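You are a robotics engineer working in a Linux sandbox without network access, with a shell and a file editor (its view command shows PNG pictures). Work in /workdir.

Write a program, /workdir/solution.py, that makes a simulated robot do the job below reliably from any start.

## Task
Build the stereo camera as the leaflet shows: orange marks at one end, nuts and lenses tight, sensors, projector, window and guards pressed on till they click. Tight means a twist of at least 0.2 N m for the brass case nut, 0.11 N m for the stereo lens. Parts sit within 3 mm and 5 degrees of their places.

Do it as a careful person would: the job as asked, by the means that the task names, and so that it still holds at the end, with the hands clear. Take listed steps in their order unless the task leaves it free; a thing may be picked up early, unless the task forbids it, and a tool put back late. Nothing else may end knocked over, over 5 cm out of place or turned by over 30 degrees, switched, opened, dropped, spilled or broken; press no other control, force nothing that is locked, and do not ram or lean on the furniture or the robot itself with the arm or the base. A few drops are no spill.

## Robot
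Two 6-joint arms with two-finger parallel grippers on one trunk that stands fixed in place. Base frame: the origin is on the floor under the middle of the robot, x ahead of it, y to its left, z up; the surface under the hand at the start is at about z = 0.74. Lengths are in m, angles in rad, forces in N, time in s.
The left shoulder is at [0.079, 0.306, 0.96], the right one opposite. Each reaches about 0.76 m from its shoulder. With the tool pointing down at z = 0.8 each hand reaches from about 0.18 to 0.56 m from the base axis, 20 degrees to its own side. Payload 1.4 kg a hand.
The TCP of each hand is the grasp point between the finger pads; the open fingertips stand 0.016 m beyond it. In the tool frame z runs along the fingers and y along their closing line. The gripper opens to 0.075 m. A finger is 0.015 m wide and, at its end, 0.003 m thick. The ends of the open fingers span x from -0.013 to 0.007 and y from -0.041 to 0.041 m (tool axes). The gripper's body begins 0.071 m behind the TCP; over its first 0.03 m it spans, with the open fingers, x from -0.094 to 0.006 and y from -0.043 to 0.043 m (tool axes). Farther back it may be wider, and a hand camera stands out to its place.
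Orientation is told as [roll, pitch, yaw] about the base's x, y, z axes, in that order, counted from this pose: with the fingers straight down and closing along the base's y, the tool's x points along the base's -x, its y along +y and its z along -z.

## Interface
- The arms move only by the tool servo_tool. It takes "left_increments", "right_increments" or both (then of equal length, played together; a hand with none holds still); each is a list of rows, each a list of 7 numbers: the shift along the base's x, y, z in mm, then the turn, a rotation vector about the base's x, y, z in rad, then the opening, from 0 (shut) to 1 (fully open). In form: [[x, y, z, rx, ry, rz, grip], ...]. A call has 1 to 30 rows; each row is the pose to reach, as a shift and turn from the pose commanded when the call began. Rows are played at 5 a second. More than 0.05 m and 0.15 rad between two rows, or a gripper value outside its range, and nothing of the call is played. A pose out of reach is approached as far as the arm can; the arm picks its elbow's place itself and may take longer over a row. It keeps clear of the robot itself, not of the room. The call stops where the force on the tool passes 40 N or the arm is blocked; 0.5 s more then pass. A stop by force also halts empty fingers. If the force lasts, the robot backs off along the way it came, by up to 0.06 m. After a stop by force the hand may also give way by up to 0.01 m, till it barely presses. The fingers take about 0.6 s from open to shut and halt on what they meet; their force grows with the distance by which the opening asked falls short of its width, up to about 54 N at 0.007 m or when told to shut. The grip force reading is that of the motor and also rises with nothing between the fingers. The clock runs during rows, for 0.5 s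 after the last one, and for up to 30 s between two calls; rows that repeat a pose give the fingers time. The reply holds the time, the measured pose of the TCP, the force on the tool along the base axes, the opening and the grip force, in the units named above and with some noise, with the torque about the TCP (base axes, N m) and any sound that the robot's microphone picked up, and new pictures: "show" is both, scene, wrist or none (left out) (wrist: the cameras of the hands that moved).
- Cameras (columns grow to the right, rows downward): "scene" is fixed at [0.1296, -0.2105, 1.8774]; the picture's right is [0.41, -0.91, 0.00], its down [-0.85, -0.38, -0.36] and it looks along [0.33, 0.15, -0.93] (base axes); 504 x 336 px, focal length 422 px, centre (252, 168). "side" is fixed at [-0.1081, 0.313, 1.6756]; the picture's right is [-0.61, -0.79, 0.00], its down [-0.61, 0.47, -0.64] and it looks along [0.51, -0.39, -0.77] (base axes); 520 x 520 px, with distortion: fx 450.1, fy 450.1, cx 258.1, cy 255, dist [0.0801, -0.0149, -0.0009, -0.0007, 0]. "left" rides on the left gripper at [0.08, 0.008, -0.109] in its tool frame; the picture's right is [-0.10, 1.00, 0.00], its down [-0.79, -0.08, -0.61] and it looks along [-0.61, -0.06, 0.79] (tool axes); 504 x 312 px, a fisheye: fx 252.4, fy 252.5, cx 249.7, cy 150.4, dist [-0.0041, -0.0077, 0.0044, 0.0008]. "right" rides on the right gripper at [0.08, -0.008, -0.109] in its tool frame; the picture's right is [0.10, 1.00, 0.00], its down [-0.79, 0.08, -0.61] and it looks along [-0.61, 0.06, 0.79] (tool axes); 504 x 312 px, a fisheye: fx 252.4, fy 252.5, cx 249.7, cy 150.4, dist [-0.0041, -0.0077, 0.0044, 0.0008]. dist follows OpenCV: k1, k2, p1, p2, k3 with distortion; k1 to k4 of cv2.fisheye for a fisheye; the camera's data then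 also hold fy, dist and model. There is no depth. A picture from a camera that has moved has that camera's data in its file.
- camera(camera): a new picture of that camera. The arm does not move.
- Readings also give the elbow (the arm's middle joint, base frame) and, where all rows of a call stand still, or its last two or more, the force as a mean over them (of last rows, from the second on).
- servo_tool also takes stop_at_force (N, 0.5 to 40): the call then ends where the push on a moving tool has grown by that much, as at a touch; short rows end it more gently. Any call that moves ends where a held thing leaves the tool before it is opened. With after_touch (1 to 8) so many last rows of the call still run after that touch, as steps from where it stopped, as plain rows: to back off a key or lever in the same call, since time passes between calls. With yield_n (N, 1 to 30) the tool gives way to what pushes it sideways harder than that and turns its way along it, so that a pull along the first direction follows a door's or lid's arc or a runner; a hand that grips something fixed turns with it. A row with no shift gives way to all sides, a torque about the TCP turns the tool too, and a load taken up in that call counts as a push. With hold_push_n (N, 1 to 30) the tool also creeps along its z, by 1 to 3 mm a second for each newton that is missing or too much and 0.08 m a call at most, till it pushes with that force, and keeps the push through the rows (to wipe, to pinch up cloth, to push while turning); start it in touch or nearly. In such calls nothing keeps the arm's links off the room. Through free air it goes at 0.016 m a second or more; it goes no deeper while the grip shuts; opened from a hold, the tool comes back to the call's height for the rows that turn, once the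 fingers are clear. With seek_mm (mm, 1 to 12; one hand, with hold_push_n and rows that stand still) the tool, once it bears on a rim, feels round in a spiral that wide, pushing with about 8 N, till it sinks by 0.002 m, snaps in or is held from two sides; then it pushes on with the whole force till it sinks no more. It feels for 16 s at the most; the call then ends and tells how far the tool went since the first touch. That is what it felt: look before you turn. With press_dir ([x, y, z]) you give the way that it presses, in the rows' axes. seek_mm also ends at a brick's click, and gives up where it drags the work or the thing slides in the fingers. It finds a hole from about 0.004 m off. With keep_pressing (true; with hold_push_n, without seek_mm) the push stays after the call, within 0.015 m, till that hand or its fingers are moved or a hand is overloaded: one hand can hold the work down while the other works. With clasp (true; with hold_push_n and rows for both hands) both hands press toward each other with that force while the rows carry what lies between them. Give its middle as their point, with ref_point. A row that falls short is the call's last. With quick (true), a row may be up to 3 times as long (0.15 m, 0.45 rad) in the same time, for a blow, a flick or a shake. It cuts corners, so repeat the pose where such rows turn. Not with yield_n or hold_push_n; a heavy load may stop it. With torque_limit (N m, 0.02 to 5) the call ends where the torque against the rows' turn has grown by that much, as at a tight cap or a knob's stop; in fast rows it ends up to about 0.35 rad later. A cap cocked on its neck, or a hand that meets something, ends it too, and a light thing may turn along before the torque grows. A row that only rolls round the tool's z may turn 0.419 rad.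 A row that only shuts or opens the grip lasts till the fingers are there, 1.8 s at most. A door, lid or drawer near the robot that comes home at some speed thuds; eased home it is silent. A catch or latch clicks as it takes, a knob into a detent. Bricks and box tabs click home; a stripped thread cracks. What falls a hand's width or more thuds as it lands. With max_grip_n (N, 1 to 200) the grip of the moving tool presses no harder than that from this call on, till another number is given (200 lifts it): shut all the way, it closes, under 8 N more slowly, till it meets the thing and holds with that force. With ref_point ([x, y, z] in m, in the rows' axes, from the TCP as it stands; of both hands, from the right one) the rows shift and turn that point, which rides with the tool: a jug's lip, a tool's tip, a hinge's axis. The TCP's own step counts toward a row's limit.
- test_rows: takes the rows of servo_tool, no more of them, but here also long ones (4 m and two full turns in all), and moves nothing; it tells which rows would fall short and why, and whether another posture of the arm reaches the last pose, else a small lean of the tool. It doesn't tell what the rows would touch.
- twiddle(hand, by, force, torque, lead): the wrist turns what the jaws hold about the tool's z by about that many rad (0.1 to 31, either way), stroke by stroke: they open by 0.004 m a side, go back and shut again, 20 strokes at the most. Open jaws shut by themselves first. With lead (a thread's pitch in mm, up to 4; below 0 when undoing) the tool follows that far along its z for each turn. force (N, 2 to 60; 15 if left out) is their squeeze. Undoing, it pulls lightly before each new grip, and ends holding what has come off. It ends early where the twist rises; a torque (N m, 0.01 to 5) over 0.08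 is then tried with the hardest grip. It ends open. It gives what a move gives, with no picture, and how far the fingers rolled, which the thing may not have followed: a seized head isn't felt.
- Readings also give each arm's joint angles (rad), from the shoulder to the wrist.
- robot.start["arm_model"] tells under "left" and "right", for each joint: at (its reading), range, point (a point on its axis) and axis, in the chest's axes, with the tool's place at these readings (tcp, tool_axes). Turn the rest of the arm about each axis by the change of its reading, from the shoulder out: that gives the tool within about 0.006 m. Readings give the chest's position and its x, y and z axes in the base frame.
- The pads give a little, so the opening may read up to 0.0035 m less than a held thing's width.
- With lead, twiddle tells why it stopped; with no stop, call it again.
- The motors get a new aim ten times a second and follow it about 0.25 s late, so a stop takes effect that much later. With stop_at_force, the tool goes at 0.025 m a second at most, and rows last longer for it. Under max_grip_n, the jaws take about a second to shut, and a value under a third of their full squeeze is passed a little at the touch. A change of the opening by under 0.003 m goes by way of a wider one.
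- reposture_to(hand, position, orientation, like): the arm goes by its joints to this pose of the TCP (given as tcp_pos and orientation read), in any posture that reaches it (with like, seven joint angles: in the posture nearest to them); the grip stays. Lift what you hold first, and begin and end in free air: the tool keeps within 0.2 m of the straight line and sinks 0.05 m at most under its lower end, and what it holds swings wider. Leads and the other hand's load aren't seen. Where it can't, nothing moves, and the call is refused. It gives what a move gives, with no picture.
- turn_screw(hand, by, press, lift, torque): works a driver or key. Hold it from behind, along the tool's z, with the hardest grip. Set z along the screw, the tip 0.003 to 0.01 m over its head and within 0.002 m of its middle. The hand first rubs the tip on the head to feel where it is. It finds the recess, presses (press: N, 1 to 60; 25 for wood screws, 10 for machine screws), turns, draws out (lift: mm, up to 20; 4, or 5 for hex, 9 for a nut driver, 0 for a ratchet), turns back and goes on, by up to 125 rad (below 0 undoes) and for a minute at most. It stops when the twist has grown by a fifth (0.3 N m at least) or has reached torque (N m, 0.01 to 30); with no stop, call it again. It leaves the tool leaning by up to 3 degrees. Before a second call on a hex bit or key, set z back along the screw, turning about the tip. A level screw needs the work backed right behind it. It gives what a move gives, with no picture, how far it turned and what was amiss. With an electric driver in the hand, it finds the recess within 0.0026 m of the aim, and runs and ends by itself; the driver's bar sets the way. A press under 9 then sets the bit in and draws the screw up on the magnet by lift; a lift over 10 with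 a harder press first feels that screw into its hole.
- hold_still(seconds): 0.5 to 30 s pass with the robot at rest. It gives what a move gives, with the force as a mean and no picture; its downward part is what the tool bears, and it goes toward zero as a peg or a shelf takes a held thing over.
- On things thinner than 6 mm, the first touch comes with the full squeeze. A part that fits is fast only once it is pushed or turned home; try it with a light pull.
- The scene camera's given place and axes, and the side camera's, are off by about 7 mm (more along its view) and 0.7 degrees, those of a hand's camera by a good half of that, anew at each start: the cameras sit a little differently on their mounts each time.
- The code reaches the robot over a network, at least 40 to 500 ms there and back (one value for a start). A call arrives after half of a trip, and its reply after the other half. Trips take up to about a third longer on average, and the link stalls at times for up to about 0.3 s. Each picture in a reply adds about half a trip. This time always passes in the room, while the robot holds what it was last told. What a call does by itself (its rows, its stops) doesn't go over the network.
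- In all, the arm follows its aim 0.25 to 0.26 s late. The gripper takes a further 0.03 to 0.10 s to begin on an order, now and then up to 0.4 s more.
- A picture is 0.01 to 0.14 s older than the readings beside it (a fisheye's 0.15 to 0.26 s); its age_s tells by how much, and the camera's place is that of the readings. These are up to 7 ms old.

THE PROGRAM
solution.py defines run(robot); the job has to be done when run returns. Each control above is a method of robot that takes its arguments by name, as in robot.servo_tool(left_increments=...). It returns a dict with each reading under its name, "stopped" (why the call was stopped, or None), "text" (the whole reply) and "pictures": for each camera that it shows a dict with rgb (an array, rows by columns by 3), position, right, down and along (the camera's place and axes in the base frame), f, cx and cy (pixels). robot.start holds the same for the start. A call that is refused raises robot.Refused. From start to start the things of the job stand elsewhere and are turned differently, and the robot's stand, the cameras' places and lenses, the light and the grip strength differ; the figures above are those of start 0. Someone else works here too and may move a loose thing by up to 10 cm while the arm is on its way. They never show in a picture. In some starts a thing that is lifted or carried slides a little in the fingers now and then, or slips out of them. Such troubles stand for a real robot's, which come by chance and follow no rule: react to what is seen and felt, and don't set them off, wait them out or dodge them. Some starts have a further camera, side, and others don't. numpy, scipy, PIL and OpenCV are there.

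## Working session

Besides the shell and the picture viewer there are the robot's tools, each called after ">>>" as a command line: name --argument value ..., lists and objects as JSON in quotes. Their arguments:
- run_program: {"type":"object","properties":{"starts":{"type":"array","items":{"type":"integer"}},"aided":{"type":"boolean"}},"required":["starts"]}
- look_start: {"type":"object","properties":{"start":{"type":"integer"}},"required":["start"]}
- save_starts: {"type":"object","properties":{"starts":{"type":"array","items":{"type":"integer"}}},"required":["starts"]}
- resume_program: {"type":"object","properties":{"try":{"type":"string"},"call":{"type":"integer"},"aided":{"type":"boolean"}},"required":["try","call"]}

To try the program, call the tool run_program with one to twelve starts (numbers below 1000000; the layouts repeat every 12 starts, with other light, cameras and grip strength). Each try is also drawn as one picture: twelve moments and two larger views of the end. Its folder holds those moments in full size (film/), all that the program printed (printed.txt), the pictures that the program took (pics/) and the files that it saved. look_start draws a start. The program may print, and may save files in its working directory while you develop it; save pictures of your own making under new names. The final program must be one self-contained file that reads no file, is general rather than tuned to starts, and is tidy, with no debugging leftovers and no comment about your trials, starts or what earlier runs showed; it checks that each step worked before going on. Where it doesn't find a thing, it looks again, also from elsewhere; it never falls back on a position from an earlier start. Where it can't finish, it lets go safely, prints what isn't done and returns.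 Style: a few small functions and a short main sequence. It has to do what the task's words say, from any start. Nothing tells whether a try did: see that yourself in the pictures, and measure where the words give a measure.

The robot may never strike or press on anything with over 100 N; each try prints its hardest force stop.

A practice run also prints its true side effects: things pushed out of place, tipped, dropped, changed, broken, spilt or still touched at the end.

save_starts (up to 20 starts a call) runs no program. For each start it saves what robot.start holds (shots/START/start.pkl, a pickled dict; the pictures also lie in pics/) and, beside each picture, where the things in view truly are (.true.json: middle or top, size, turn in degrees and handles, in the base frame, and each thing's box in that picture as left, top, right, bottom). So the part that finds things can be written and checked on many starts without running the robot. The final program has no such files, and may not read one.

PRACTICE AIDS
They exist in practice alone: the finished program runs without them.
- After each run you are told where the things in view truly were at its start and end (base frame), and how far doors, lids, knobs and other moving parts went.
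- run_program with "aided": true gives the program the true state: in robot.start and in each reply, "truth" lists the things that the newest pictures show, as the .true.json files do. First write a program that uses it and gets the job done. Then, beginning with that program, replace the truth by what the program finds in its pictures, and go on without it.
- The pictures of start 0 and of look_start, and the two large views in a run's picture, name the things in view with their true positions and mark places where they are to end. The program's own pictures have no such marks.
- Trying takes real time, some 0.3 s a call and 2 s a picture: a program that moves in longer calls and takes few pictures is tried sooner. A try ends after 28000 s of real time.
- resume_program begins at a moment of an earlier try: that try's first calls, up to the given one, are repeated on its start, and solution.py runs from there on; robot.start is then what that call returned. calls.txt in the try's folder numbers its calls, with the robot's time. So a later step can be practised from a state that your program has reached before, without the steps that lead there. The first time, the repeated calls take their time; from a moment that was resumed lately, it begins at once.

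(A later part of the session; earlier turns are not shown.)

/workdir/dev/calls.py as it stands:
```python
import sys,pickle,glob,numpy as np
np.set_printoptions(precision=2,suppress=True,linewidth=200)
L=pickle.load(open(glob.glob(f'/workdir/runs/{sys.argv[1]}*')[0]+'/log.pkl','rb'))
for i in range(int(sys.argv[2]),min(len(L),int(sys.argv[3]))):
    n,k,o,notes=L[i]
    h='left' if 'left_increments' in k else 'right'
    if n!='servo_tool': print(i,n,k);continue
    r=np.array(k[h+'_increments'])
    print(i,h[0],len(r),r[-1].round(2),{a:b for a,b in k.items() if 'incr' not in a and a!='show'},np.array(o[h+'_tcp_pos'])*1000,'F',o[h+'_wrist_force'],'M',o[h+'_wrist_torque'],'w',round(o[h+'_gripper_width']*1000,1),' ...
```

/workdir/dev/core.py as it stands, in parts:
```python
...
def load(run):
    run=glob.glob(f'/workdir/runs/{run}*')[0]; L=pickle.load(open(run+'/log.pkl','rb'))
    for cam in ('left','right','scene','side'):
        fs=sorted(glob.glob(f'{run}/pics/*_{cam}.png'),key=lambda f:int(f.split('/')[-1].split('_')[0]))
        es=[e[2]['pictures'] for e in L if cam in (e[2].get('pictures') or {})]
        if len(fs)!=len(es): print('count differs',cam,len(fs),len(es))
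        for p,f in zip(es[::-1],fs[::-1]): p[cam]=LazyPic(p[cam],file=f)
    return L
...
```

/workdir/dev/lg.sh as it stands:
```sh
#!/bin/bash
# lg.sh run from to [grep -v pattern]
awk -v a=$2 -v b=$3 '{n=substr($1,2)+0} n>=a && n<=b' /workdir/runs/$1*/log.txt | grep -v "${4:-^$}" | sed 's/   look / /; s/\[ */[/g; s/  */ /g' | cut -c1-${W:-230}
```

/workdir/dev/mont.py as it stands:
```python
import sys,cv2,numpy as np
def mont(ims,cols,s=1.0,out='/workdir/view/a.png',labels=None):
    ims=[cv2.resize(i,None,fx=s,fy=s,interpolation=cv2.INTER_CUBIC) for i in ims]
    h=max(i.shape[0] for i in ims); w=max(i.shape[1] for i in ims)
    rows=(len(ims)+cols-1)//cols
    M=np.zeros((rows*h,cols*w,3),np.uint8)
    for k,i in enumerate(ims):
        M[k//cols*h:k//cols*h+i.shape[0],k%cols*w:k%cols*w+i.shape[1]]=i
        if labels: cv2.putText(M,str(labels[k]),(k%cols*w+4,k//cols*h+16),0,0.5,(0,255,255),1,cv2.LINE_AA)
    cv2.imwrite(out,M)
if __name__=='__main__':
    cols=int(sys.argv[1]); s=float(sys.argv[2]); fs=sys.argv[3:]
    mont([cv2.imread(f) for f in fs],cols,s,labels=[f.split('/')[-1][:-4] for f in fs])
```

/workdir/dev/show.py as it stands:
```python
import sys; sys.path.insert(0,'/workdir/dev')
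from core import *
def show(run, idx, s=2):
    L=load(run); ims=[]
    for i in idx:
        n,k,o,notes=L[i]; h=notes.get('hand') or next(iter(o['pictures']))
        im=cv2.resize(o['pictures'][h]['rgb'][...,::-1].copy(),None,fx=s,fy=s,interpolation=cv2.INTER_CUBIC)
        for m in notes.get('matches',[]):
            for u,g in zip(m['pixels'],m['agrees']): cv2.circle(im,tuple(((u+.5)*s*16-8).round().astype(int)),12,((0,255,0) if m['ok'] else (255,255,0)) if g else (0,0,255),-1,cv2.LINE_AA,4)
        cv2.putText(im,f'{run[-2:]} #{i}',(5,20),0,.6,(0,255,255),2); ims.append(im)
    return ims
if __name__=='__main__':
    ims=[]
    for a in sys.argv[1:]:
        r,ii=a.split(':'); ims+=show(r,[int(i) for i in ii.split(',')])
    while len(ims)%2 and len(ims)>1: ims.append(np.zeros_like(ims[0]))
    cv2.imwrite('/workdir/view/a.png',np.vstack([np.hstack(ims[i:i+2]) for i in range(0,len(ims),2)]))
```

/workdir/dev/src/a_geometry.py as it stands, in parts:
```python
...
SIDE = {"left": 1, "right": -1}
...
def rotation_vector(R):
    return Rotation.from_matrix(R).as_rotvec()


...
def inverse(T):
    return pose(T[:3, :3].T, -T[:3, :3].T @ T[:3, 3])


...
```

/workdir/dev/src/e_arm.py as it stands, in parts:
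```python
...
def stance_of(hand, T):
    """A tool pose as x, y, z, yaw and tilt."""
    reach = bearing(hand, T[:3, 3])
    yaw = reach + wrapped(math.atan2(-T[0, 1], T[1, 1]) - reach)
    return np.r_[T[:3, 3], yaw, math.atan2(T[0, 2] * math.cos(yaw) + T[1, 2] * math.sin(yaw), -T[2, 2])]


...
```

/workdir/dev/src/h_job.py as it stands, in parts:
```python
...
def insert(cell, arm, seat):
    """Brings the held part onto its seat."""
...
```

```bash
cd /workdir; grep -n "PICK lens" runs/021_start75/log.txt | cut -c1-100;  W=400 dev/lg.sh 021_start75 445 490 | sed 's/ pla.*\(len\*[^ ]*\).*/ \1/' | cut -c1-190
```

```text
281:#447 1150s PICK lens B[187.5 -62.0 0.2 y86.8 t0.0]T[187 -62 0 y-86 t0] right merit 0.93 grip x0
335:#536 1323s PICK lens B[-54.7 -88.8 0.2 y1.3 t0.0]T[-55 -89 0 y-61 t0] left merit 0.93 grip x0
389:#617 1487s PICK lens B[-63.8 -88.7 0.2 y-14.2 t0.0]T[-39 -64 0 y-38 t0] left merit 0.89 grip x0
394:#619 1493s PICK lens B[489.0 -73.9 0.1 y91.1 t0.0]T[442 209 0 y23 t0] right merit 0.87 grip x0
448:#703 1694s PICK lens B[-71.5 -92.1 0.3 y90.8 t0.0]T[-40 -63 0 y-39 t0] left merit 0.89 grip x0
459:#712 1742s PICK lens B[-71.5 -91.8 0.3 y90.9 t0.0]T[-40 -63 0 y-39 t0] left merit 0.89 grip x0
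470:#721 1791s PICK lens B[-71.5 -92.1 0.3 y90.9 t0.0]T[-40 -63 0 y-39 t0] left merit 0.89 grip x0
#446 1148s !! stopped in row 3 (right hand): the torque grew by the amount asked; the commanded pose is now the measured one stopped in row 3 (right hand): the torque grew by the amount aske
#447 1150s SCREWED 0.06 nut B[114.6 -1.0 42.9 y0.0 t0.3]T[116 -1 44 y138 t0]
#447 1150s PICK lens B[187.5 -62.0 0.2 y86.8 t0.0]T[187 -62 0 y-86 t0] right merit 0.93 grip x0
#450 1160s scan_long r(0.396 -0.217 0.827 y17 t22) lag[0.3 -1.2 3.5] F[2.1 0.5 -0.4] Mz0.01 w45.5 lens B[187.5 -62.0 0.2 y86.8 t0.0]T[187 -62 0 y-86 t0] pla94/243 she95/338 gua93/252 len82/1
#451 1162s straddle r(0.396 -0.219 0.809 y16 t22) lag[-0.6 -1.1 -0.2] F[0.3 -0.1 0.4] Mz0.02 w45.5 lens B[187.5 -62.0 0.2 y86.8 t0.0]T[187 -62 0 y-86 t0] pla92/219 she96/289 gua91/250 len82/
#454 1167s straddle r(0.396 -0.220 0.772 y16 t22) lag[-1. -0.2 -0.7] F[-0.1 0.7 0.6] Mz0.00 w45.5 lens B[187.5 -62.0 0.2 y86.8 t0.0]T[187 -62 0 y-86 t0] pla81/136 she94/216 gua90/248 len88/1
#456 1171s pick_up r(0.393 -0.222 0.806 y16 t21) lag[3.5 1.7 5.9] F[0.4 -0.6 -1. ] Mz-0.03 w28.0 lens B[189.9 -64.9 34.2 y-23.2 t0.6]T[189 -65 34 y-86 t1] len*95/80
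#456 1171s picked r(0.393 -0.222 0.806 y16 t21) lag[3.5 1.7 5.9] F[0.4 -0.6 -1. ] Mz-0.03 w28.0 lens B[189.9 -64.9 34.2 y-23.2 t0.6]T[189 -65 34 y-86 t1]
#457 1176s hover_over r(0.463 0.022 0.875 y38 t21) lag[1.3 2.8 2.3] F[-1.8 -3.4 -0.8] Mz-0.02 w28.0 lens B[-57.5 -0.8 103.1 y-0.6 t0.6]T[-58 -1 103 y-63 t1] len*90/76
#459 1179s try_entry r(0.464 0.024 0.828 y38 t21) lag[0.1 2.1 0.2] F[0.4 -0.2 0.3] Mz0.01 w28.0 lens B[-59.6 0.3 56.0 y-0.5 t0.4]T[-60 0 56 y-63 t1] len*85/73
#464 1187s try_entry r(0.463 0.027 0.822 y39 t21) lag[-6.3 -2.9 -10.5] F[-3.4 -3.4 2.3] Mz0.00 w28.0 lens B[-61.7 -0.5 50.3 y-0.0 t0.4]T[-62 0 50 y-62 t0] len*72/49
#465 1189s try_entry r(0.463 0.027 0.822 y42 t21) lag[-4.3 -1.2 -8.6] F[-3.3 -1.1 1.2] Mz-0.59 w28.0 lens B[-61.5 -0.7 50.5 y3.0 t0.4]T[-62 0 50 y-59 t0] len*70/48
#466 1192s try_entry r(0.463 0.027 0.822 y33 t22) lag[-3.8 -1.2 -8.8] F[0. -1.4 3.1] Mz0.06 w28.0 lens B[-61.5 -0.8 50.6 y-6.2 t0.3]T[-62 0 50 y-69 t0] len*86/56
#467 1194s try_entry r(0.463 0.027 0.822 y38 t21) lag[-3.6 -0.9 -8.9] F[-2. -2. 2.4] Mz-0.08 w28.0 lens B[-61.5 -1.0 50.7 y-0.5 t0.8]T[-62 0 50 y-63 t0] len*68/47
#467 1194s entry False [0. 0.] 3
#469 1197s try_entry r(0.463 0.026 0.822 y39 t21) lag[0.6 1.1 5.2] F[0.4 0.1 -0.8] Mz-0.07 w28.0 lens B[-61.0 -0.9 50.7 y-0.2 t0.6]T[-62 0 50 y-63 t0] len*74/48
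#476 1208s try_entry r(0.465 0.029 0.824 y39 t23) lag[-10.3 -8.5 -21.2] F[1.6 1.4 5.1] Mz0.00 w28.0 lens B[-64.1 1.7 52.7 y-0.1 t0.8]T[-64 2 51 y-62 t1] len*84/71
#477 1210s try_entry r(0.465 0.030 0.824 y32 t23) lag[-9.7 -8.4 -17.2] F[1.6 -0.1 4.4] Mz0.07 w28.0 lens B[-65.0 1.9 52.8 y-6.6 t1.6]T[-65 2 51 y-69 t2] len*92/78
#478 1213s try_entry r(0.467 0.030 0.824 y46 t24) lag[-12.5 -9.9 -17.1] F[1.2 1.7 4.2] Mz-0.08 w28.0 lens B[-65.8 3.8 52.7 y6.8 t2.0]T[-66 3 51 y-56 t3] len*90/78
#479 1215s try_entry r(0.467 0.030 0.824 y39 t24) lag[-14.4 -13.6 -16.9] F[1.5 0.6 2. ] Mz0.07 w28.0 lens B[-66.1 3.8 52.9 y0.5 t2.9]T[-66 4 51 y-62 t3] len*92/81
#479 1215s entry False [0. 0.] 5
#481 1218s try_entry r(0.464 0.026 0.827 y39 t22) lag[0.3 1. 0.3] F[0.9 1.6 0.9] Mz0.05 w28.0 lens B[-60.9 0.1 55.9 y0.2 t0.2]T[-61 1 54 y-62 t1] len*97/83
#486 1227s try_entry r(0.463 0.027 0.822 y39 t21) lag[-16.4 -11.3 -31.5] F[2.6 0.4 8.2] Mz0.00 w28.0 lens B[-61.4 -0.8 50.9 y-0.1 t0.5]T[-62 0 50 y-62 t0] len*71/48
#487 1229s try_entry r(0.463 0.027 0.822 y42 t21) lag[-12.4 -8.1 -25.2] F[-1.3 -0.4 5.3] Mz-0.54 w28.0 lens B[-61.4 -0.8 50.8 y3.0 t0.6]T[-62 0 50 y-59 t0] len*67/47
#488 1232s try_entry r(0.463 0.027 0.822 y33 t21) lag[-12.1 -7.9 -25.2] F[0.9 1.2 6.6] Mz0.04 w28.0 lens B[-61.3 -0.9 50.9 y-6.4 t0.4]T[-62 0 50 y-69 t0] len*88/59
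#489 1234s try_entry r(0.463 0.027 0.822 y37 t21) lag[-11.5 -8.1 -25.2] F[-4.4 -3.4 6.5] Mz-0.08 w28.0 lens B[-61.4 -0.9 50.8 y-1.6 t0.7]T[-62 0 50 y-64 t0] len*85/55
#489 1234s entry False [0. 0.] 8
```

```bash
cd /workdir; W=250 dev/lg.sh 021_start79 304 336 "twist\|torque" | cut -c1-230;  python dev/calls.py 021_start79 336 348 j
```

```text
#305 753s try_entry l(0.563 -0.075 0.813 y-40 t42) lag[-9.3 9. -16.1] F[1.1 -0.9 1. ] Mz0.02 w22.3 nut B[114.9 -0.6 53.1 y-0.3 t0.7]T[115 0 52 y38 t1] pla100/57 she83/175 len87/144 len90/66 nut*94/62
#305 753s entry True [0. 0.] 3
#306 754s push_home l(0.563 -0.076 0.811 y-40 t42) lag[-9.1 6.8 -19.1] F[3. -2.9 3.4] Mz0.02 w22.3 nut B[115.6 -0.1 50.9 y-0.4 t0.6]T[116 0 50 y38 t0] pla96/53 she81/167 len87/144 len91/64 nut*90/64
#307 756s home True 
#310 760s is_seated l(0.565 -0.077 0.858 y-41 t42) lag[-1. 0.5 3.4] F[-2.1 0.6 -1. ] Mz-0.01 w39.1 nut B[116.4 0.5 50.1 y-0.0 t0.0]T[116 0 50 y38 t0] she91/108 len81/129 len76/81 nut95/97
#310 760s SEATED True nut B[116.0 0.0 49.8 y0.0 t0.0]T[116 0 50 y38 t0]
#312 771s screw_down r(0.558 -0.094 0.826 y93 t35) lag[0.1 0.6 -1.5] F[-13.9 -3.5 -2.3] Mz-0.03 w33.0 nut B[114.6 0.2 50.3 y-0.0 t0.0]T[116 0 50 y38 t0] pla!24/24 she!33/103 nut!19/20 pla70/60 she93/255 nut98/89
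#313 773s straddle r(0.578 -0.083 0.847 y93 t37) lag[-1.5 0.1 -1. ] F[-4.5 -0.9 -0.4] Mz0.03 w33.0 nut B[114.4 0.3 50.3 y-0.0 t0.0]T[116 0 50 y38 t0] pla!16/14 she!19/66 nut!21/21 pla!51/42 she98/409 nut97/99
#319 781s straddle r(0.565 -0.087 0.803 y94 t36) lag[2.4 -0.4 5.8] F[4.3 1.3 0. ] Mz-0.02 w33.0 nut B[114.1 -0.0 50.4 y0.0 t0.0]T[116 0 50 y38 t0] pla81/99 she96/194 len!50/13 nut93/83
#325 796s screw_down r(0.565 -0.083 0.811 y93 t36) lag[-5.1 -2.9 -5.7] F[-16. -2.9 -1.4] Mz-0.02 w32.9 nut B[113.9 0.2 54.2 y0.0 t0.1]T[116 0 50 y-85 t0] pla!45/61 she96/218 nut94/90
#330 809s screw_down r(0.565 -0.084 0.813 y94 t35) lag[-4. -2.2 -5.6] F[-15.5 -3.4 -2.5] Mz-0.02 w32.8 nut B[113.9 0.5 53.1 y0.0 t0.1]T[116 0 49 y148 t0] pla66/85 she!25/59 nut90/84
#336 825s screw_down r(0.565 -0.084 0.811 y93 t35) lag[-4. -2.5 -6.2] F[-16.8 -2.4 -2.1] Mz0.04 w32.7 nut B[113.9 0.4 51.1 y0.0 t0.1]T[116 0 49 y9 t0] pla66/84 she87/202 nut91/87
336 r 13 [  4.71 -14.03   3.1   -0.22  -0.09   2.44   0.44] {'quick': True, 'max_grip_n': 200} [582.6 -80.6 830.6] F [-16.8, -2.4, -2.1] M [0.03, -0.04, 0.04] w 32.7 g 0.8   J [0.293, 1.115, 0.0, 0.763, 0.969, 0.974, -1.243]
337 r 2 [ 2.81 -1.12  0.11  0.   -0.    0.    0.44] {} [581.7 -82.5 826. ] F [-5.4, -0.5, -0.9] M [-0.01, -0.05, -0.03] w 32.8 g 0.1   J [0.288, 1.157, 0.0, 0.696, 1.025, 0.962, -1.255]
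338 r 1 [0. 0. 0. 0. 0. 0. 0.] {'max_grip_n': 50} [580.5 -82.9 826.5] F [16.0, 4.8, 0.8] M [-0.1, 0.0, -0.07] w 22.7 g 47.8   J [0.286, 1.162, 0.0, 0.682, 1.04, 0.96, -1.251]
339 r 20 [-7.83 20.03 -5.08  0.23  0.11 -2.44  0.  ] {'torque_limit': 0.30000000000000004} [578.7 -66.5 831.8] F [-12.0, -9.1, 0.6] M [0.02, 0.2, 0.07] w 22.7 g 47.9   J [0.536, 1.147, 0.0, 0.7, 1.025, 2.204, 1.335]
340 r 1 [ 6.27 -1.99 14.   -0.02 -0.03  0.    0.  ] {} [575.9 -69.2 828.1] F [-6.6, -4.2, -1.8] M [-0.05, -0.1, -0.07] w 22.7 g 47.7   J [0.534, 1.155, 0.0, 0.696, 1.038, 2.204, 1.333]
341 r 13 [ -1.27 -16.96 -11.28  -0.26  -0.07   2.43   0.44] {'quick': True, 'max_grip_n': 200} [583.1 -80.3 825.3] F [2.0, 0.9, -1.1] M [-0.05, 0.04, -0.03] w 32.4 g 0.3   J [0.293, 1.136, 0.0, 0.742, 0.977, 0.972, -1.246]
342 r 2 [ 2.63 -1.82  1.33  0.   -0.   -0.    0.44] {} [581.9 -82.4 827. ] F [-5.1, -1.4, 0.4] M [0.01, -0.02, -0.03] w 32.5 g 0.0   J [0.288, 1.148, 0.0, 0.707, 1.016, 0.967, -1.248]
343 r 2 [ 2.18 -0.87  0.03  0.   -0.    0.    0.44] {} [582.9 -83.9 826.5] F [-4.1, 0.1, 0.4] M [0.01, -0.01, -0.01] w 32.5 g 0.1   J [0.284, 1.155, 0.0, 0.698, 1.019, 0.962, -1.25]
344 r 1 [-0.  0.  0.  0.  0.  0.  0.] {'max_grip_n': 50} [579.3 -84.4 824.3] F [-16.9, -3.4, -0.6] M [-0.05, -0.01, -0.09] w 22.4 g 47.3   J [0.284, 1.154, 0.0, 0.705, 1.026, 0.96, -1.248]
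345 r 20 [-7.73 22.14 -2.12  0.24  0.11 -2.44  0.  ] {'torque_limit': 0.30000000000000004} [577.7 -65.5 832. ] F [-13.7, -9.3, -1.2] M [-0.14, 0.12, 0.05] w 22.4 g 47.6   J [0.534, 1.14, 0.0, 0.71, 1.019, 2.189, 1.333]
346 r 1 [ 2.09 -1.88 10.58 -0.01 -0.01  0.    0.  ] {} [575.5 -67.4 828.3] F [13.4, 9.0, -0.3] M [-0.09, 0.09, -0.1] w 22.4 g 47.5   J [0.532, 1.161, 0.0, 0.681, 1.052, 2.189, 1.34]
347 r 13 [  1.75 -17.08  -7.95  -0.25  -0.09   2.43   0.44] {'quick': True, 'max_grip_n': 200} [581.9 -79.9 827.3] F [-15.7, -2.9, -1.2] M [0.03, -0.05, 0.0] w 33.3 g 0.2   J [0.293, 1.119, 0.0, 0.77, 0.96, 0.969, -1.243]
```

```bash
cd /workdir; cat > dev/t40.py <<'EOF'
import sys; sys.path.insert(0,'/workdir/dev')
from core import *
import pickle
run,kind=sys.argv[1:3]; a,b=map(int,sys.argv[3:5])
L=pickle.load(open(f'/workdir/runs/{run}/log.pkl','rb'))
last=None
for i,(n,k,o,notes) in enumerate(L):
    if 'things' in notes and a<=i<=b:
        p=[T for kk,T,par in notes['things'] if kk=='plate'][0]
        for kk,T,par in notes['things']:
            if kk==kind:
                l=inverse(p)@T; v=np.r_[l[:3,3]*1000,np.degrees(rotation_vector(l[:3,:3]))]
                if last is None or np.abs(v-last).max()>0.15:
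                    print(i,notes['where'],par,v.round(1),[(m['kind'],round(m['score'],2),m['count']) for m in notes.get('matches',[]) if m['kind'] in(kind,'plate')]); last=v
EOF
python dev/t40.py 021_start75 shell 255 470
```

```text
256 try_entry right [ 0.5 -0.7 28.  -0.5 -0.4  0. ] [('shell', np.float64(0.91), np.int64(343))]
258 push_home right [-0.2  1.8 14.7  0.3  0.1  0. ] [('plate', np.float64(0.76), np.int64(25)), ('shell', np.float64(0.92), np.int64(345))]
263 view_from plate [ 0.2 -0.6 14.2  0.  -0.   0.1] [('plate', np.float64(0.96), np.int64(242)), ('shell', np.float64(0.97), np.int64(545))]
265 scan_long plate [ 0.4 -0.7 14.2  0.  -0.   0.2] [('plate', np.float64(0.94), np.int64(148)), ('shell', np.float64(0.97), np.int64(147))]
275 try_entry plate [ 0.5 -0.6 14.   0.1 -0.1  0.1] [('plate', np.float64(0.88), np.int64(253)), ('shell', np.float64(0.97), np.int64(478))]
279 push_home plate [ 0.5 -0.6 13.8  0.1 -0.1  0.1] [('plate', np.float64(0.93), np.int64(259)), ('shell', np.float64(0.95), np.int64(381))]
284 screw_down plate [ 0.3 -0.7 13.9  0.1 -0.1  0.1] [('plate', np.float64(0.93), np.int64(43)), ('shell', np.float64(0.81), np.int64(236))]
289 straddle plate [ 0.1 -0.7 14.   0.  -0.1  0.1] [('plate', np.float64(0.98), np.int64(62)), ('shell', np.float64(0.79), np.int64(214))]
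309 screw_down plate [ 0.1 -0.6 14.  -0.  -0.   0. ] [('plate', np.float64(1.0), np.int64(63)), ('shell', np.float64(0.77), np.int64(213))]
329 screw_down plate [ 0.1 -0.4 13.9 -0.  -0.  -0.1] [('plate', np.float64(0.98), np.int64(61)), ('shell', np.float64(0.75), np.int64(205))]
366 hover_over plate [ 0.2 -0.2 13.9 -0.1  0.  -0.1] [('plate', np.float64(0.89), np.int64(250)), ('shell', np.float64(0.96), np.int64(551))]
417 screw_down plate [ 0.3 -0.4 14.  -0.1 -0.  -0.1] [('plate', np.float64(0.85), np.int64(125)), ('shell', np.float64(0.9), np.int64(194))]
```

```bash
cd /workdir; cat > dev/t41.py <<'EOF'
import sys,glob,re,pickle; sys.path.insert(0,'/workdir/dev')
from core import *
for d in sorted(glob.glob('/workdir/runs/01[78]*')+glob.glob('/workdir/runs/02*')):
    try: L=pickle.load(open(d+'/log.pkl','rb'))
    except Exception: continue
    seg=[]; segs=[]
    for i,(n,k,o,notes) in enumerate(L):
        if k.get('quick'):
            h=notes.get('hand')
            if not h: continue
            ms=notes.get('matches',[])
            J=np.delete(o[h+'_joint angles'],2)
            row=(i,h,J,np.linalg.norm(o[h+'_wrist_force']),np.mean([not m['ok'] for m in ms if m['kind']=='shell'] or [0]),stance_of(h,notes['pose']))
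            if seg and (i-seg[-1][0]>12 or h!=seg[-1][1]): segs.append(seg); seg=[]
            seg.append(row)
    if seg: segs.append(seg)
    for s in segs:
        z=np.array([r[5][:3] for r in s])*1000
        print(d[-7:],s[0][0],s[0][1][0],len(s),'J',np.round(s[0][2],2).tolist(),'yaw/tilt',np.degrees(s[0][5][3:]).round().tolist(),'F %.1f'%np.mean([r[3] for r in s]),'miss %.2f'%np.mean([r[4] for r in s]),'dz',np.diff(z,axis=0).std(0).round(1) if len(s)>2 else '')
EOF
python dev/t41.py | awk '{print}' | sort -t'F' -k2 -n | tail -32
```

```text
start82 252 l 13 J [0.55, 1.0, 1.0, 1.13, 1.82, 1.38] yaw/tilt [47.0, 15.0] F 3.4 miss 0.00 dz [0.6 0.9 0.9]
start69 236 r 13 J [0.61, 1.06, 0.87, 1.14, 1.28, -1.39] yaw/tilt [116.0, 15.0] F 3.5 miss 0.00 dz [0.7 1.  0.9]
start74 280 l 13 J [0.69, 0.95, 1.08, 1.11, 1.83, 1.43] yaw/tilt [41.0, 15.0] F 3.5 miss 0.00 dz [0.5 0.5 0.6]
start70 336 l 13 J [0.55, 0.99, 1.0, 1.13, 1.83, 1.38] yaw/tilt [48.0, 15.0] F 3.7 miss 0.00 dz [0.6 0.9 0.6]
start70 518 r 6 J [0.62, 1.03, 0.87, 1.16, 1.33, -1.4] yaw/tilt [114.0, 15.0] F 3.7 miss 0.00 dz [0.4 0.6 0.8]
start68 595 r 6 J [0.52, 0.92, 1.09, 1.1, 1.31, -1.42] yaw/tilt [110.0, 15.0] F 3.8 miss 0.00 dz [0.5 0.5 0.8]
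start78 514 r 6 J [0.44, 1.04, 0.87, 1.13, 1.32, -1.45] yaw/tilt [105.0, 15.0] F 4.0 miss 0.00 dz [0.5 0.7 1.2]
start78 310 r 13 J [0.35, 0.92, 1.14, 0.97, 1.33, -1.36] yaw/tilt [94.0, 15.0] F 4.1 miss 0.00 dz [0.4 0.6 0.6]
start71 367 r 13 J [0.43, 1.03, 0.92, 1.09, 1.28, -1.44] yaw/tilt [104.0, 15.0] F 4.2 miss 0.00 dz [0.7 0.9 0.9]
start81 312 r 13 J [0.61, 1.04, 0.9, 1.13, 1.28, -1.4] yaw/tilt [116.0, 15.0] F 4.2 miss 0.00 dz [1.  0.8 1. ]
start83 468 l 6 J [0.48, 1.04, 0.86, 1.21, 1.96, 1.54] yaw/tilt [61.0, 22.0] F 4.2 miss 0.00 dz [1.2 0.8 0.7]
start66 252 l 13 J [0.43, 1.07, 0.84, 1.17, 1.83, 1.39] yaw/tilt [56.0, 15.0] F 4.5 miss 0.00 dz [0.5 1.1 0.7]
start77 529 r 7 J [0.38, 1.13, 0.72, 1.16, 0.9, -1.38] yaw/tilt [104.0, 36.0] F 4.6 miss 0.00 dz [0.6 0.7 1.3]
start49 318 r 20 J [0.42, 1.11, 0.79, 1.09, 1.02, -1.45] yaw/tilt [105.0, 29.0] F 4.7 miss 0.00 dz [11.1  7.4  2.1]
start83 275 l 13 J [0.33, 0.95, 1.09, 1.04, 1.83, 1.4] yaw/tilt [61.0, 15.0] F 4.7 miss 0.00 dz [1.  1.2 0.8]
start71 531 r 7 J [0.44, 1.07, 0.82, 1.09, 1.04, -1.41] yaw/tilt [105.0, 29.0] F 5.0 miss 0.00 dz [0.9 0.9 2.3]
start79 218 l 14 J [0.42, 1.15, 0.74, 1.13, 2.18, 1.4] yaw/tilt [59.0, 36.0] F 5.1 miss 0.00 dz [0.5 1.1 1. ]
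start73 325 r 14 J [0.43, 1.1, 0.82, 1.08, 1.02, -1.47] yaw/tilt [106.0, 29.0] F 5.2 miss 0.00 dz [0.6 0.6 1.2]
start73 221 l 13 J [0.22, 0.85, 1.27, 0.9, 1.81, 1.37] yaw/tilt [63.0, 15.0] F 5.4 miss 0.00 dz [0.9 0.8 0.8]
start78 410 l 7 J [0.6, 1.15, 0.67, 1.21, 2.06, 1.36] yaw/tilt [46.0, 29.0] F 6.0 miss 0.00 dz [0.2 1.2 0.8]
start79 472 l 7 J [0.57, 1.16, 0.75, 1.02, 2.39, 1.31] yaw/tilt [48.0, 49.0] F 6.3 miss 1.00 dz [0.5 0.3 0.8]
start73 430 l 6 J [0.33, 0.91, 1.12, 0.99, 1.81, 1.37] yaw/tilt [57.0, 15.0] F 6.4 miss 0.00 dz [1.  1.5 0.6]
start77 350 r 13 J [0.41, 1.07, 0.87, 1.14, 1.27, -1.37] yaw/tilt [103.0, 15.0] F 6.6 miss 0.00 dz [0.6 0.7 0.5]
start68 257 r 13 J [0.61, 1.1, 0.78, 1.22, 1.3, -1.41] yaw/tilt [115.0, 15.0] F 6.7 miss 0.00 dz [0.8 0.4 1.8]
start65 571 r 7 J [0.38, 1.11, 0.77, 1.13, 0.9, -1.37] yaw/tilt [104.0, 36.0] F 7.2 miss 0.00 dz [0.6 0.7 0.5]
start61 559 l 7 J [0.67, 1.08, 0.82, 1.05, 2.18, 1.4] yaw/tilt [45.0, 36.0] F 8.5 miss 0.00 dz [0.8 0.5 0.5]
start61 396 r 14 J [0.38, 1.15, 0.75, 1.14, 0.89, -1.58] yaw/tilt [113.0, 36.0] F 8.7 miss 0.00 dz [0.7 0.6 1. ]
start83 541 r 7 J [0.44, 1.09, 0.79, 1.1, 1.04, -1.42] yaw/tilt [105.0, 29.0] F 9.1 miss 0.00 dz [1.  0.6 1.8]
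start73 551 l 8 J [0.67, 1.15, 0.7, 1.14, 2.18, 1.46] yaw/tilt [44.0, 36.0] F 10.8 miss 0.00 dz [1.2 0.7 1.3]
start79 548 r 8 J [0.31, 1.14, 0.74, 0.83, 0.75, -1.16] yaw/tilt [93.0, 49.0] F 12.0 miss 1.00 dz [5.3 1.4 5.3]
start79 325 r 8 J [0.29, 1.12, 0.78, 0.96, 0.97, -1.24] yaw/tilt [93.0, 36.0] F 14.7 miss 0.25 dz [1.1 1.5 2.7]
start79 378 r 9 J [0.29, 1.12, 0.77, 0.96, 0.97, -1.25] yaw/tilt [94.0, 35.0] F 15.1 miss 0.44 dz [3.  3.8 1.8]
```

```bash
cd /workdir; python dev/calls.py 021_start79 311 325 j; python dev/show.py 021_start79:312,313,325,410
```

```text
311 l 20 [-305.22  502.42   53.41    0.09    0.67    1.17    0.52] {} [267.1 416.6 919.6] F [-0.2, -0.7, -0.1] M [0.03, 0.0, 0.05] w 39.1 g 0.1   J [-0.51, -0.061, 0.0, 2.112, 0.956, 1.569, -0.028]
312 r 27 [312.75 346.57 -72.16   0.24  -0.54   2.11   0.44] {} [576.3 -88.7 846.7] F [-13.9, -3.5, -2.3] M [0.0, -0.04, -0.03] w 33.0 g 0.1   J [0.281, 1.119, 0.0, 0.684, 1.087, 0.967, -1.246]
313 r 4 [10.16  6.98 10.99  0.02 -0.05 -0.    0.44] {} [588.  -81.2 857.2] F [-4.5, -0.9, -0.4] M [-0.04, 0.0, 0.03] w 33.0 g 0.0   J [0.288, 1.117, 0.0, 0.66, 1.051, 0.967, -1.239]
314 r 2 [-7.16 -2.57 -5.89 -0.    0.01  0.    0.44] {} [579.4 -83.9 846.2] F [9.5, 1.9, 0.5] M [-0.02, 0.09, -0.02] w 33.0 g 0.0   J [0.286, 1.1, 0.0, 0.73, 1.028, 0.965, -1.244]
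315 r 2 [-1.29 -0.67 -2.81 -0.    0.01  0.    0.44] {} [577.1 -84.  843.5] F [10.5, 2.0, -0.1] M [-0.01, -0.05, 0.03] w 33.0 g 0.1   J [0.288, 1.087, 0.0, 0.761, 1.012, 0.965, -1.241]
316 r 2 [ 0.31 -0.41 -2.09 -0.    0.01  0.    0.44] {} [579.8 -83.8 849.6] F [-5.1, -1.8, -0.8] M [-0.01, -0.02, -0.03] w 33.0 g 0.0   J [0.286, 1.093, 0.0, 0.73, 1.03, 0.965, -1.243]
317 r 2 [-1.36 -0.75 -3.8  -0.    0.01  0.    0.44] {} [578.5 -85.6 843.5] F [15.5, 3.5, 0.0] M [-0.1, 0.0, -0.01] w 33.0 g 0.1   J [0.284, 1.107, 0.0, 0.724, 1.038, 0.965, -1.25]
318 r 3 [ -0.11   0.24 -18.83  -0.     0.01  -0.     0.44] {} [578.1 -82.8 825.8] F [-14.5, -3.6, -0.5] M [0.1, -0.08, 0.06] w 33.0 g 0.0   J [0.288, 1.138, 0.0, 0.733, 1.011, 0.963, -1.25]
319 r 4 [-0.63 -1.4  -6.6  -0.    0.   -0.    0.44] {} [573.9 -86.3 810.4] F [4.3, 1.3, 0.0] M [0.01, 0.03, -0.02] w 33.0 g 0.0   J [0.284, 1.147, 0.0, 0.773, 0.983, 0.965, -1.251]
320 r 2 [ 2.55  0.71  2.36  0.   -0.   -0.    0.44] {} [580.9 -83.9 823.9] F [-5.3, -0.4, -0.1] M [0.04, -0.05, 0.03] w 33.0 g 0.0   J [0.286, 1.143, 0.0, 0.731, 0.998, 0.965, -1.251]
321 r 2 [-2.36 -0.79 -1.42 -0.    0.   -0.    0.44] {} [575.7 -85.3 812.4] F [4.0, 1.5, -0.9] M [0.02, 0.05, 0.03] w 33.0 g 0.0   J [0.286, 1.148, 0.0, 0.763, 0.986, 0.969, -1.244]
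322 r 1 [ 0. -0.  0.  0.  0.  0.  0.] {'max_grip_n': 50} [576.8 -85.4 812.5] F [-11.0, -2.1, -0.2] M [0.01, 0.07, 0.06] w 22.9 g 46.0   J [0.286, 1.145, 0.0, 0.768, 0.976, 0.97, -1.241]
323 r 21 [-11.68  20.06 -11.02   0.17   0.09  -2.44   0.  ] {'torque_limit': 0.30000000000000004} [571.  -65.5 813.9] F [-4.1, -5.1, 0.1] M [-0.07, 0.07, 0.05] w 22.9 g 45.7   J [0.536, 1.157, 0.0, 0.74, 1.007, 2.176, 1.354]
324 r 1 [ 6.38  1.36  8.14  0.01 -0.02 -0.    0.  ] {} [571.9 -66.  814.3] F [-8.5, -5.2, -0.3] M [0.07, -0.16, 0.03] w 22.9 g 45.5   J [0.536, 1.164, 0.0, 0.724, 1.018, 2.178, 1.356]
```

View /workdir/view/a.png

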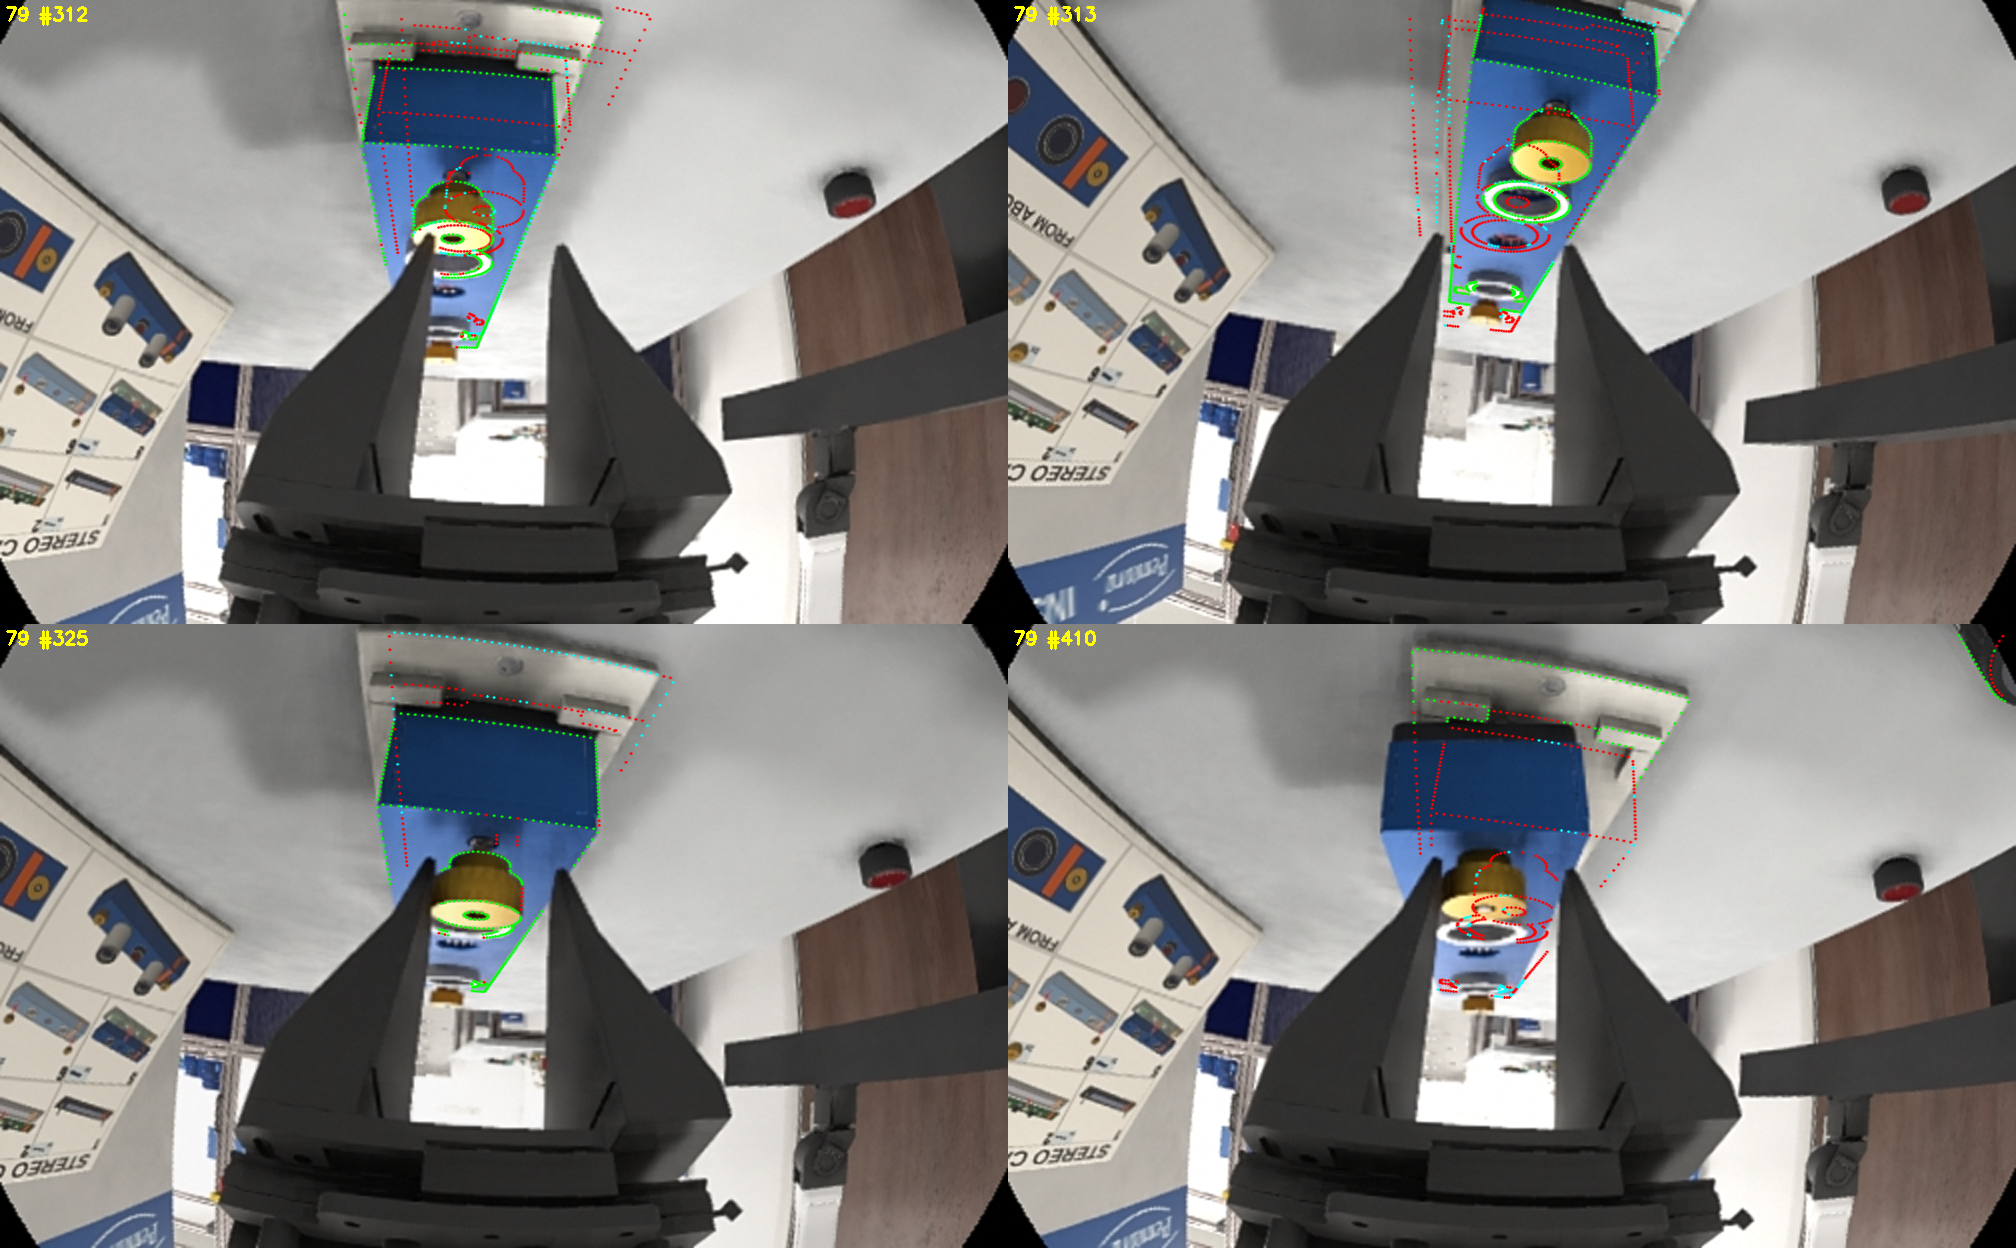

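```bash
cd /workdir; cat > dev/t42.py <<'EOF'
import sys,glob,re,pickle; sys.path.insert(0,'/workdir/dev')
from core import *
rows=[]
for d in sorted(glob.glob('/workdir/runs/01[5678]*')+glob.glob('/workdir/runs/02*')):
    try: L=pickle.load(open(d+'/log.pkl','rb'))
    except Exception: continue
    for i in range(2,len(L)):
        n,k,o,notes=L[i]; p=L[i-1]
        for h in SIDE:
            if h+'_increments' in k and h+'_increments' in p[1] and not p[2].get('stopped') and not o.get('stopped') and h+'_tcp_pos' in p[2]:
                r=np.array(k[h+'_increments']); 
                if np.abs(r[:,:3]).max()<4 and np.abs(r[:,3:6]).max()<0.02 and abs(o[h+'_gripper_width']-p[2][h+'_gripper_width'])<0.002:
                    mv=(np.array(o[h+'_tcp_pos'])-p[2][h+'_tcp_pos'])*1000
                    rows.append((d[-7:],i,h,np.delete(o[h+'_joint angles'],2),np.linalg.norm(mv)-np.linalg.norm(r[-1,:3]),np.linalg.norm(o[h+'_wrist_force'])))
E=np.array([r[3][2] for r in rows]); X=np.array([r[4] for r in rows]); F=np.array([r[5] for r in rows])
for a in np.arange(0.5,1.5,0.1):
    m=(E>=a)&(E<a+.1)
    if m.any(): print('elbow %.1f n %d excess>2: %d  >4: %d max %.1f  F90 %.1f'%(a,m.sum(),(X[m]>2).sum(),(X[m]>4).sum(),X[m].max(),np.percentile(F[m],90)))
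for r in rows:
    if r[4]>2.5: print(r[0],r[1],r[2][0],r[3].round(2).tolist(),round(r[4],1),round(r[5],1))
EOF
python dev/t42.py | head -90
```

```text
elbow 0.5 n 30 excess>2: 14  >4: 9 max 9.6  F90 9.1
elbow 0.6 n 99 excess>2: 37  >4: 23 max 16.9  F90 9.8
elbow 0.7 n 127 excess>2: 40  >4: 26 max 13.8  F90 10.8
elbow 0.8 n 146 excess>2: 32  >4: 16 max 8.0  F90 10.4
elbow 0.9 n 217 excess>2: 38  >4: 12 max 7.6  F90 8.3
elbow 1.0 n 403 excess>2: 41  >4: 11 max 6.0  F90 9.1
elbow 1.1 n 204 excess>2: 22  >4: 5 max 8.2  F90 7.4
elbow 1.2 n 136 excess>2: 10  >4: 0 max 3.8  F90 7.5
elbow 1.3 n 201 excess>2: 23  >4: 2 max 4.1  F90 5.3
elbow 1.4 n 174 excess>2: 13  >4: 0 max 3.7  F90 3.8
_start1 31 l [0.43, 0.76, 1.48, 0.41, 1.49, -0.02] 3.0 2.4
_start1 49 r [0.61, 0.93, 1.13, 0.57, 1.57, -0.0] 3.3 1.9
_start1 116 r [0.61, 0.88, 1.05, 0.68, 1.57, -0.01] 4.5 10.5
start49 22 l [-0.13, 1.04, 1.08, 0.48, 1.51, -0.05] 6.0 5.1
start49 181 r [0.53, 1.08, 1.03, 0.43, 0.82, -0.91] 3.8 3.2
start60 41 l [0.66, 0.98, 1.04, 0.66, 1.06, -0.74] 4.0 1.9
start61 204 l [0.43, 1.09, 0.91, 1.06, 1.3, -1.4] 2.6 0.7
start61 207 l [0.43, 1.09, 0.89, 1.09, 1.3, -1.41] 4.2 9.3
start61 208 l [0.43, 1.09, 0.91, 1.08, 1.3, -1.41] 5.1 13.1
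start61 392 r [0.38, 1.16, 0.72, 1.16, 0.88, -1.58] 3.1 4.7
start61 467 l [1.01, 0.99, 1.13, 0.33, 1.61, 0.13] 3.5 0.8
start61 522 l [0.34, 0.91, 1.12, 1.0, 1.82, 1.41] 4.6 1.9
start61 607 l [0.94, 0.95, 1.23, 0.53, 1.55, 0.07] 3.4 3.4
start61 667 l [0.43, 0.78, 1.44, 0.43, 1.52, -0.02] 3.5 1.7
start61 734 l [0.44, 0.78, 1.45, 0.42, 1.52, -0.02] 2.6 2.2
start62 71 r [0.59, 0.75, 1.57, 0.63, 1.73, 0.6] 3.7 1.4
start62 173 r [0.17, 0.36, 2.06, 0.36, 1.58, 0.02] 3.8 2.9
start63 94 r [0.52, 0.78, 1.53, 0.52, 1.76, 0.45] 2.8 1.0
start63 123 l [0.68, 1.17, 0.74, 1.14, 1.35, -1.41] 3.0 3.1
start63 147 l [0.49, 0.91, 1.27, 0.56, 1.75, 0.37] 2.7 3.7
start64 52 l [0.39, 1.0, 0.98, 0.98, 1.09, -1.13] 4.1 2.4
start64 107 l [0.38, 0.97, 1.02, 0.93, 1.04, -1.13] 2.8 3.7
start64 189 l [0.67, 1.13, 0.89, 0.74, 1.86, 0.61] 6.7 2.1
start64 245 l [0.47, 1.14, 0.83, 1.0, 1.21, -1.04] 4.3 13.8
start64 247 l [0.47, 1.14, 0.8, 1.01, 1.21, -1.04] 4.8 6.0
start64 248 l [0.47, 1.14, 0.82, 1.0, 1.21, -1.04] 4.2 2.4
start64 295 l [0.32, 0.75, 1.44, 0.57, 1.55, -0.04] 3.7 1.4
start64 310 r [0.88, 0.75, 1.58, 0.39, 1.51, 0.02] 3.0 2.8
start64 382 l [0.33, 0.98, 1.04, 1.09, 1.82, 1.4] 3.7 3.1
start65 25 l [0.12, 1.09, 1.05, 0.44, 1.7, 0.13] 2.6 8.9
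start65 112 l [0.47, 1.23, 0.65, 1.12, 1.22, -1.11] 2.9 1.4
start65 192 l [0.31, 0.78, 1.36, 0.66, 1.55, -0.09] 4.1 1.5
start65 261 r [0.14, 0.95, 1.18, 0.91, 2.15, 1.43] 2.6 3.3
start65 270 r [0.5, 1.08, 0.95, 0.74, 0.98, -0.93] 4.3 4.9
start65 272 r [0.5, 1.08, 0.92, 0.75, 0.98, -0.94] 3.1 12.6
start65 381 l [0.68, 1.09, 0.88, 0.59, 1.54, -0.07] 6.5 2.6
start65 474 r [0.69, 1.01, 1.0, 0.48, 1.53, 0.03] 2.8 14.5
start65 477 r [0.69, 1.01, 1.01, 0.47, 1.53, 0.03] 2.9 1.8
start65 533 l [0.55, 1.14, 0.75, 1.27, 2.18, 1.46] 5.3 3.3
start66 25 l [0.0, 1.05, 1.03, 0.66, 1.57, -0.04] 2.8 0.7
start66 75 l [0.81, 1.07, 1.11, 0.35, 2.1, 0.62] 4.0 1.8
start66 177 r [0.05, 1.09, 0.86, 1.18, 1.96, 1.58] 5.3 13.0
start66 187 r [0.52, 1.12, 0.82, 0.96, 1.24, -1.07] 5.6 4.4
start66 199 r [0.48, 1.01, 0.97, 0.87, 1.13, -1.09] 4.1 2.0
start66 217 r [0.48, 1.03, 0.99, 0.82, 1.14, -1.09] 2.6 15.9
start67 55 l [-0.05, 0.87, 1.37, 0.61, 1.84, 0.75] 2.7 0.5
start67 63 l [0.4, 1.08, 0.95, 0.74, 1.7, 0.36] 3.4 2.3
start67 66 l [0.4, 1.08, 0.93, 0.75, 1.7, 0.36] 3.6 8.3
start67 69 l [0.4, 1.08, 0.95, 0.74, 1.7, 0.36] 2.8 1.9
start67 111 l [0.37, 1.22, 0.71, 0.87, 1.0, -1.03] 3.0 4.6
start67 171 r [-0.02, 1.04, 1.17, 0.08, 1.2, -0.31] 8.2 1.3
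start68 54 r [0.96, 1.12, 0.92, 0.64, 1.37, -0.33] 2.5 4.0
start68 107 r [0.3, 0.57, 1.94, 0.17, 1.71, 0.26] 2.7 1.8
start68 164 l [0.84, 0.66, 1.75, 0.37, 1.61, 0.03] 2.7 2.8
start68 313 r [0.6, 1.12, 0.8, 1.19, 1.29, -1.42] 6.2 9.8
start69 47 l [0.82, 1.02, 0.97, 0.73, 1.97, 0.71] 2.7 1.5
start69 141 r [0.27, 0.86, 1.38, 0.49, 1.57, 0.09] 2.9 3.9
start69 165 l [0.1, 1.25, 0.84, 0.23, 1.6, 0.04] 2.6 5.0
start69 326 r [0.13, 0.65, 1.61, 0.81, 1.28, -1.39] 2.6 2.4
start70 199 l [0.54, 1.22, 0.79, 0.92, 0.74, -1.26] 3.4 4.3
start70 242 l [0.99, 1.03, 1.05, 0.7, 1.55, -0.04] 2.9 0.8
start71 55 l [0.48, 1.03, 0.91, 0.95, 1.69, 0.47] 6.7 11.6
start71 97 r [0.58, 0.88, 1.35, 0.42, 1.81, 0.47] 2.8 2.5
start71 203 r [0.51, 1.06, 0.95, 0.73, 1.0, -1.01] 2.7 4.4
start71 224 l [0.45, 1.04, 0.98, 0.87, 1.1, -1.06] 7.6 9.7
start71 335 l [0.33, 0.96, 1.08, 1.03, 1.83, 1.4] 3.0 1.0
start71 474 l [0.43, 1.06, 0.86, 1.17, 1.82, 1.4] 5.7 4.3
start71 479 l [0.43, 1.06, 0.85, 1.17, 1.82, 1.4] 3.5 2.3
start71 527 r [0.43, 1.08, 0.78, 1.1, 1.04, -1.41] 6.4 4.8
start71 557 r [0.44, 1.09, 0.77, 1.11, 1.04, -1.41] 2.6 2.4
start71 625 r [0.53, 0.87, 1.03, 0.81, 1.54, -0.04] 2.5 7.0
start72 30 l [0.1, 1.0, 1.12, 0.6, 1.6, 0.16] 3.7 4.1
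start72 81 r [0.53, 0.88, 1.34, 0.69, 1.66, 0.52] 3.0 2.2
start72 95 r [0.63, 1.19, 0.85, 0.46, 1.38, -0.22] 2.6 3.2
start72 114 r [1.06, 1.14, 0.83, 0.76, 1.55, 0.05] 2.9 5.9
start72 180 r [0.33, 0.87, 1.35, 0.96, 1.14, -1.73] 3.5 1.5
start72 220 r [0.33, 0.88, 1.34, 0.96, 1.14, -1.73] 2.9 5.5
start72 222 r [0.33, 0.88, 1.33, 0.97, 1.15, -1.73] 2.8 3.4
start73 24 l [-0.13, 1.03, 1.09, 0.46, 1.51, -0.05] 5.4 13.2
start73 26 l [-0.13, 1.03, 1.08, 0.46, 1.51, -0.05] 3.6 12.3
```

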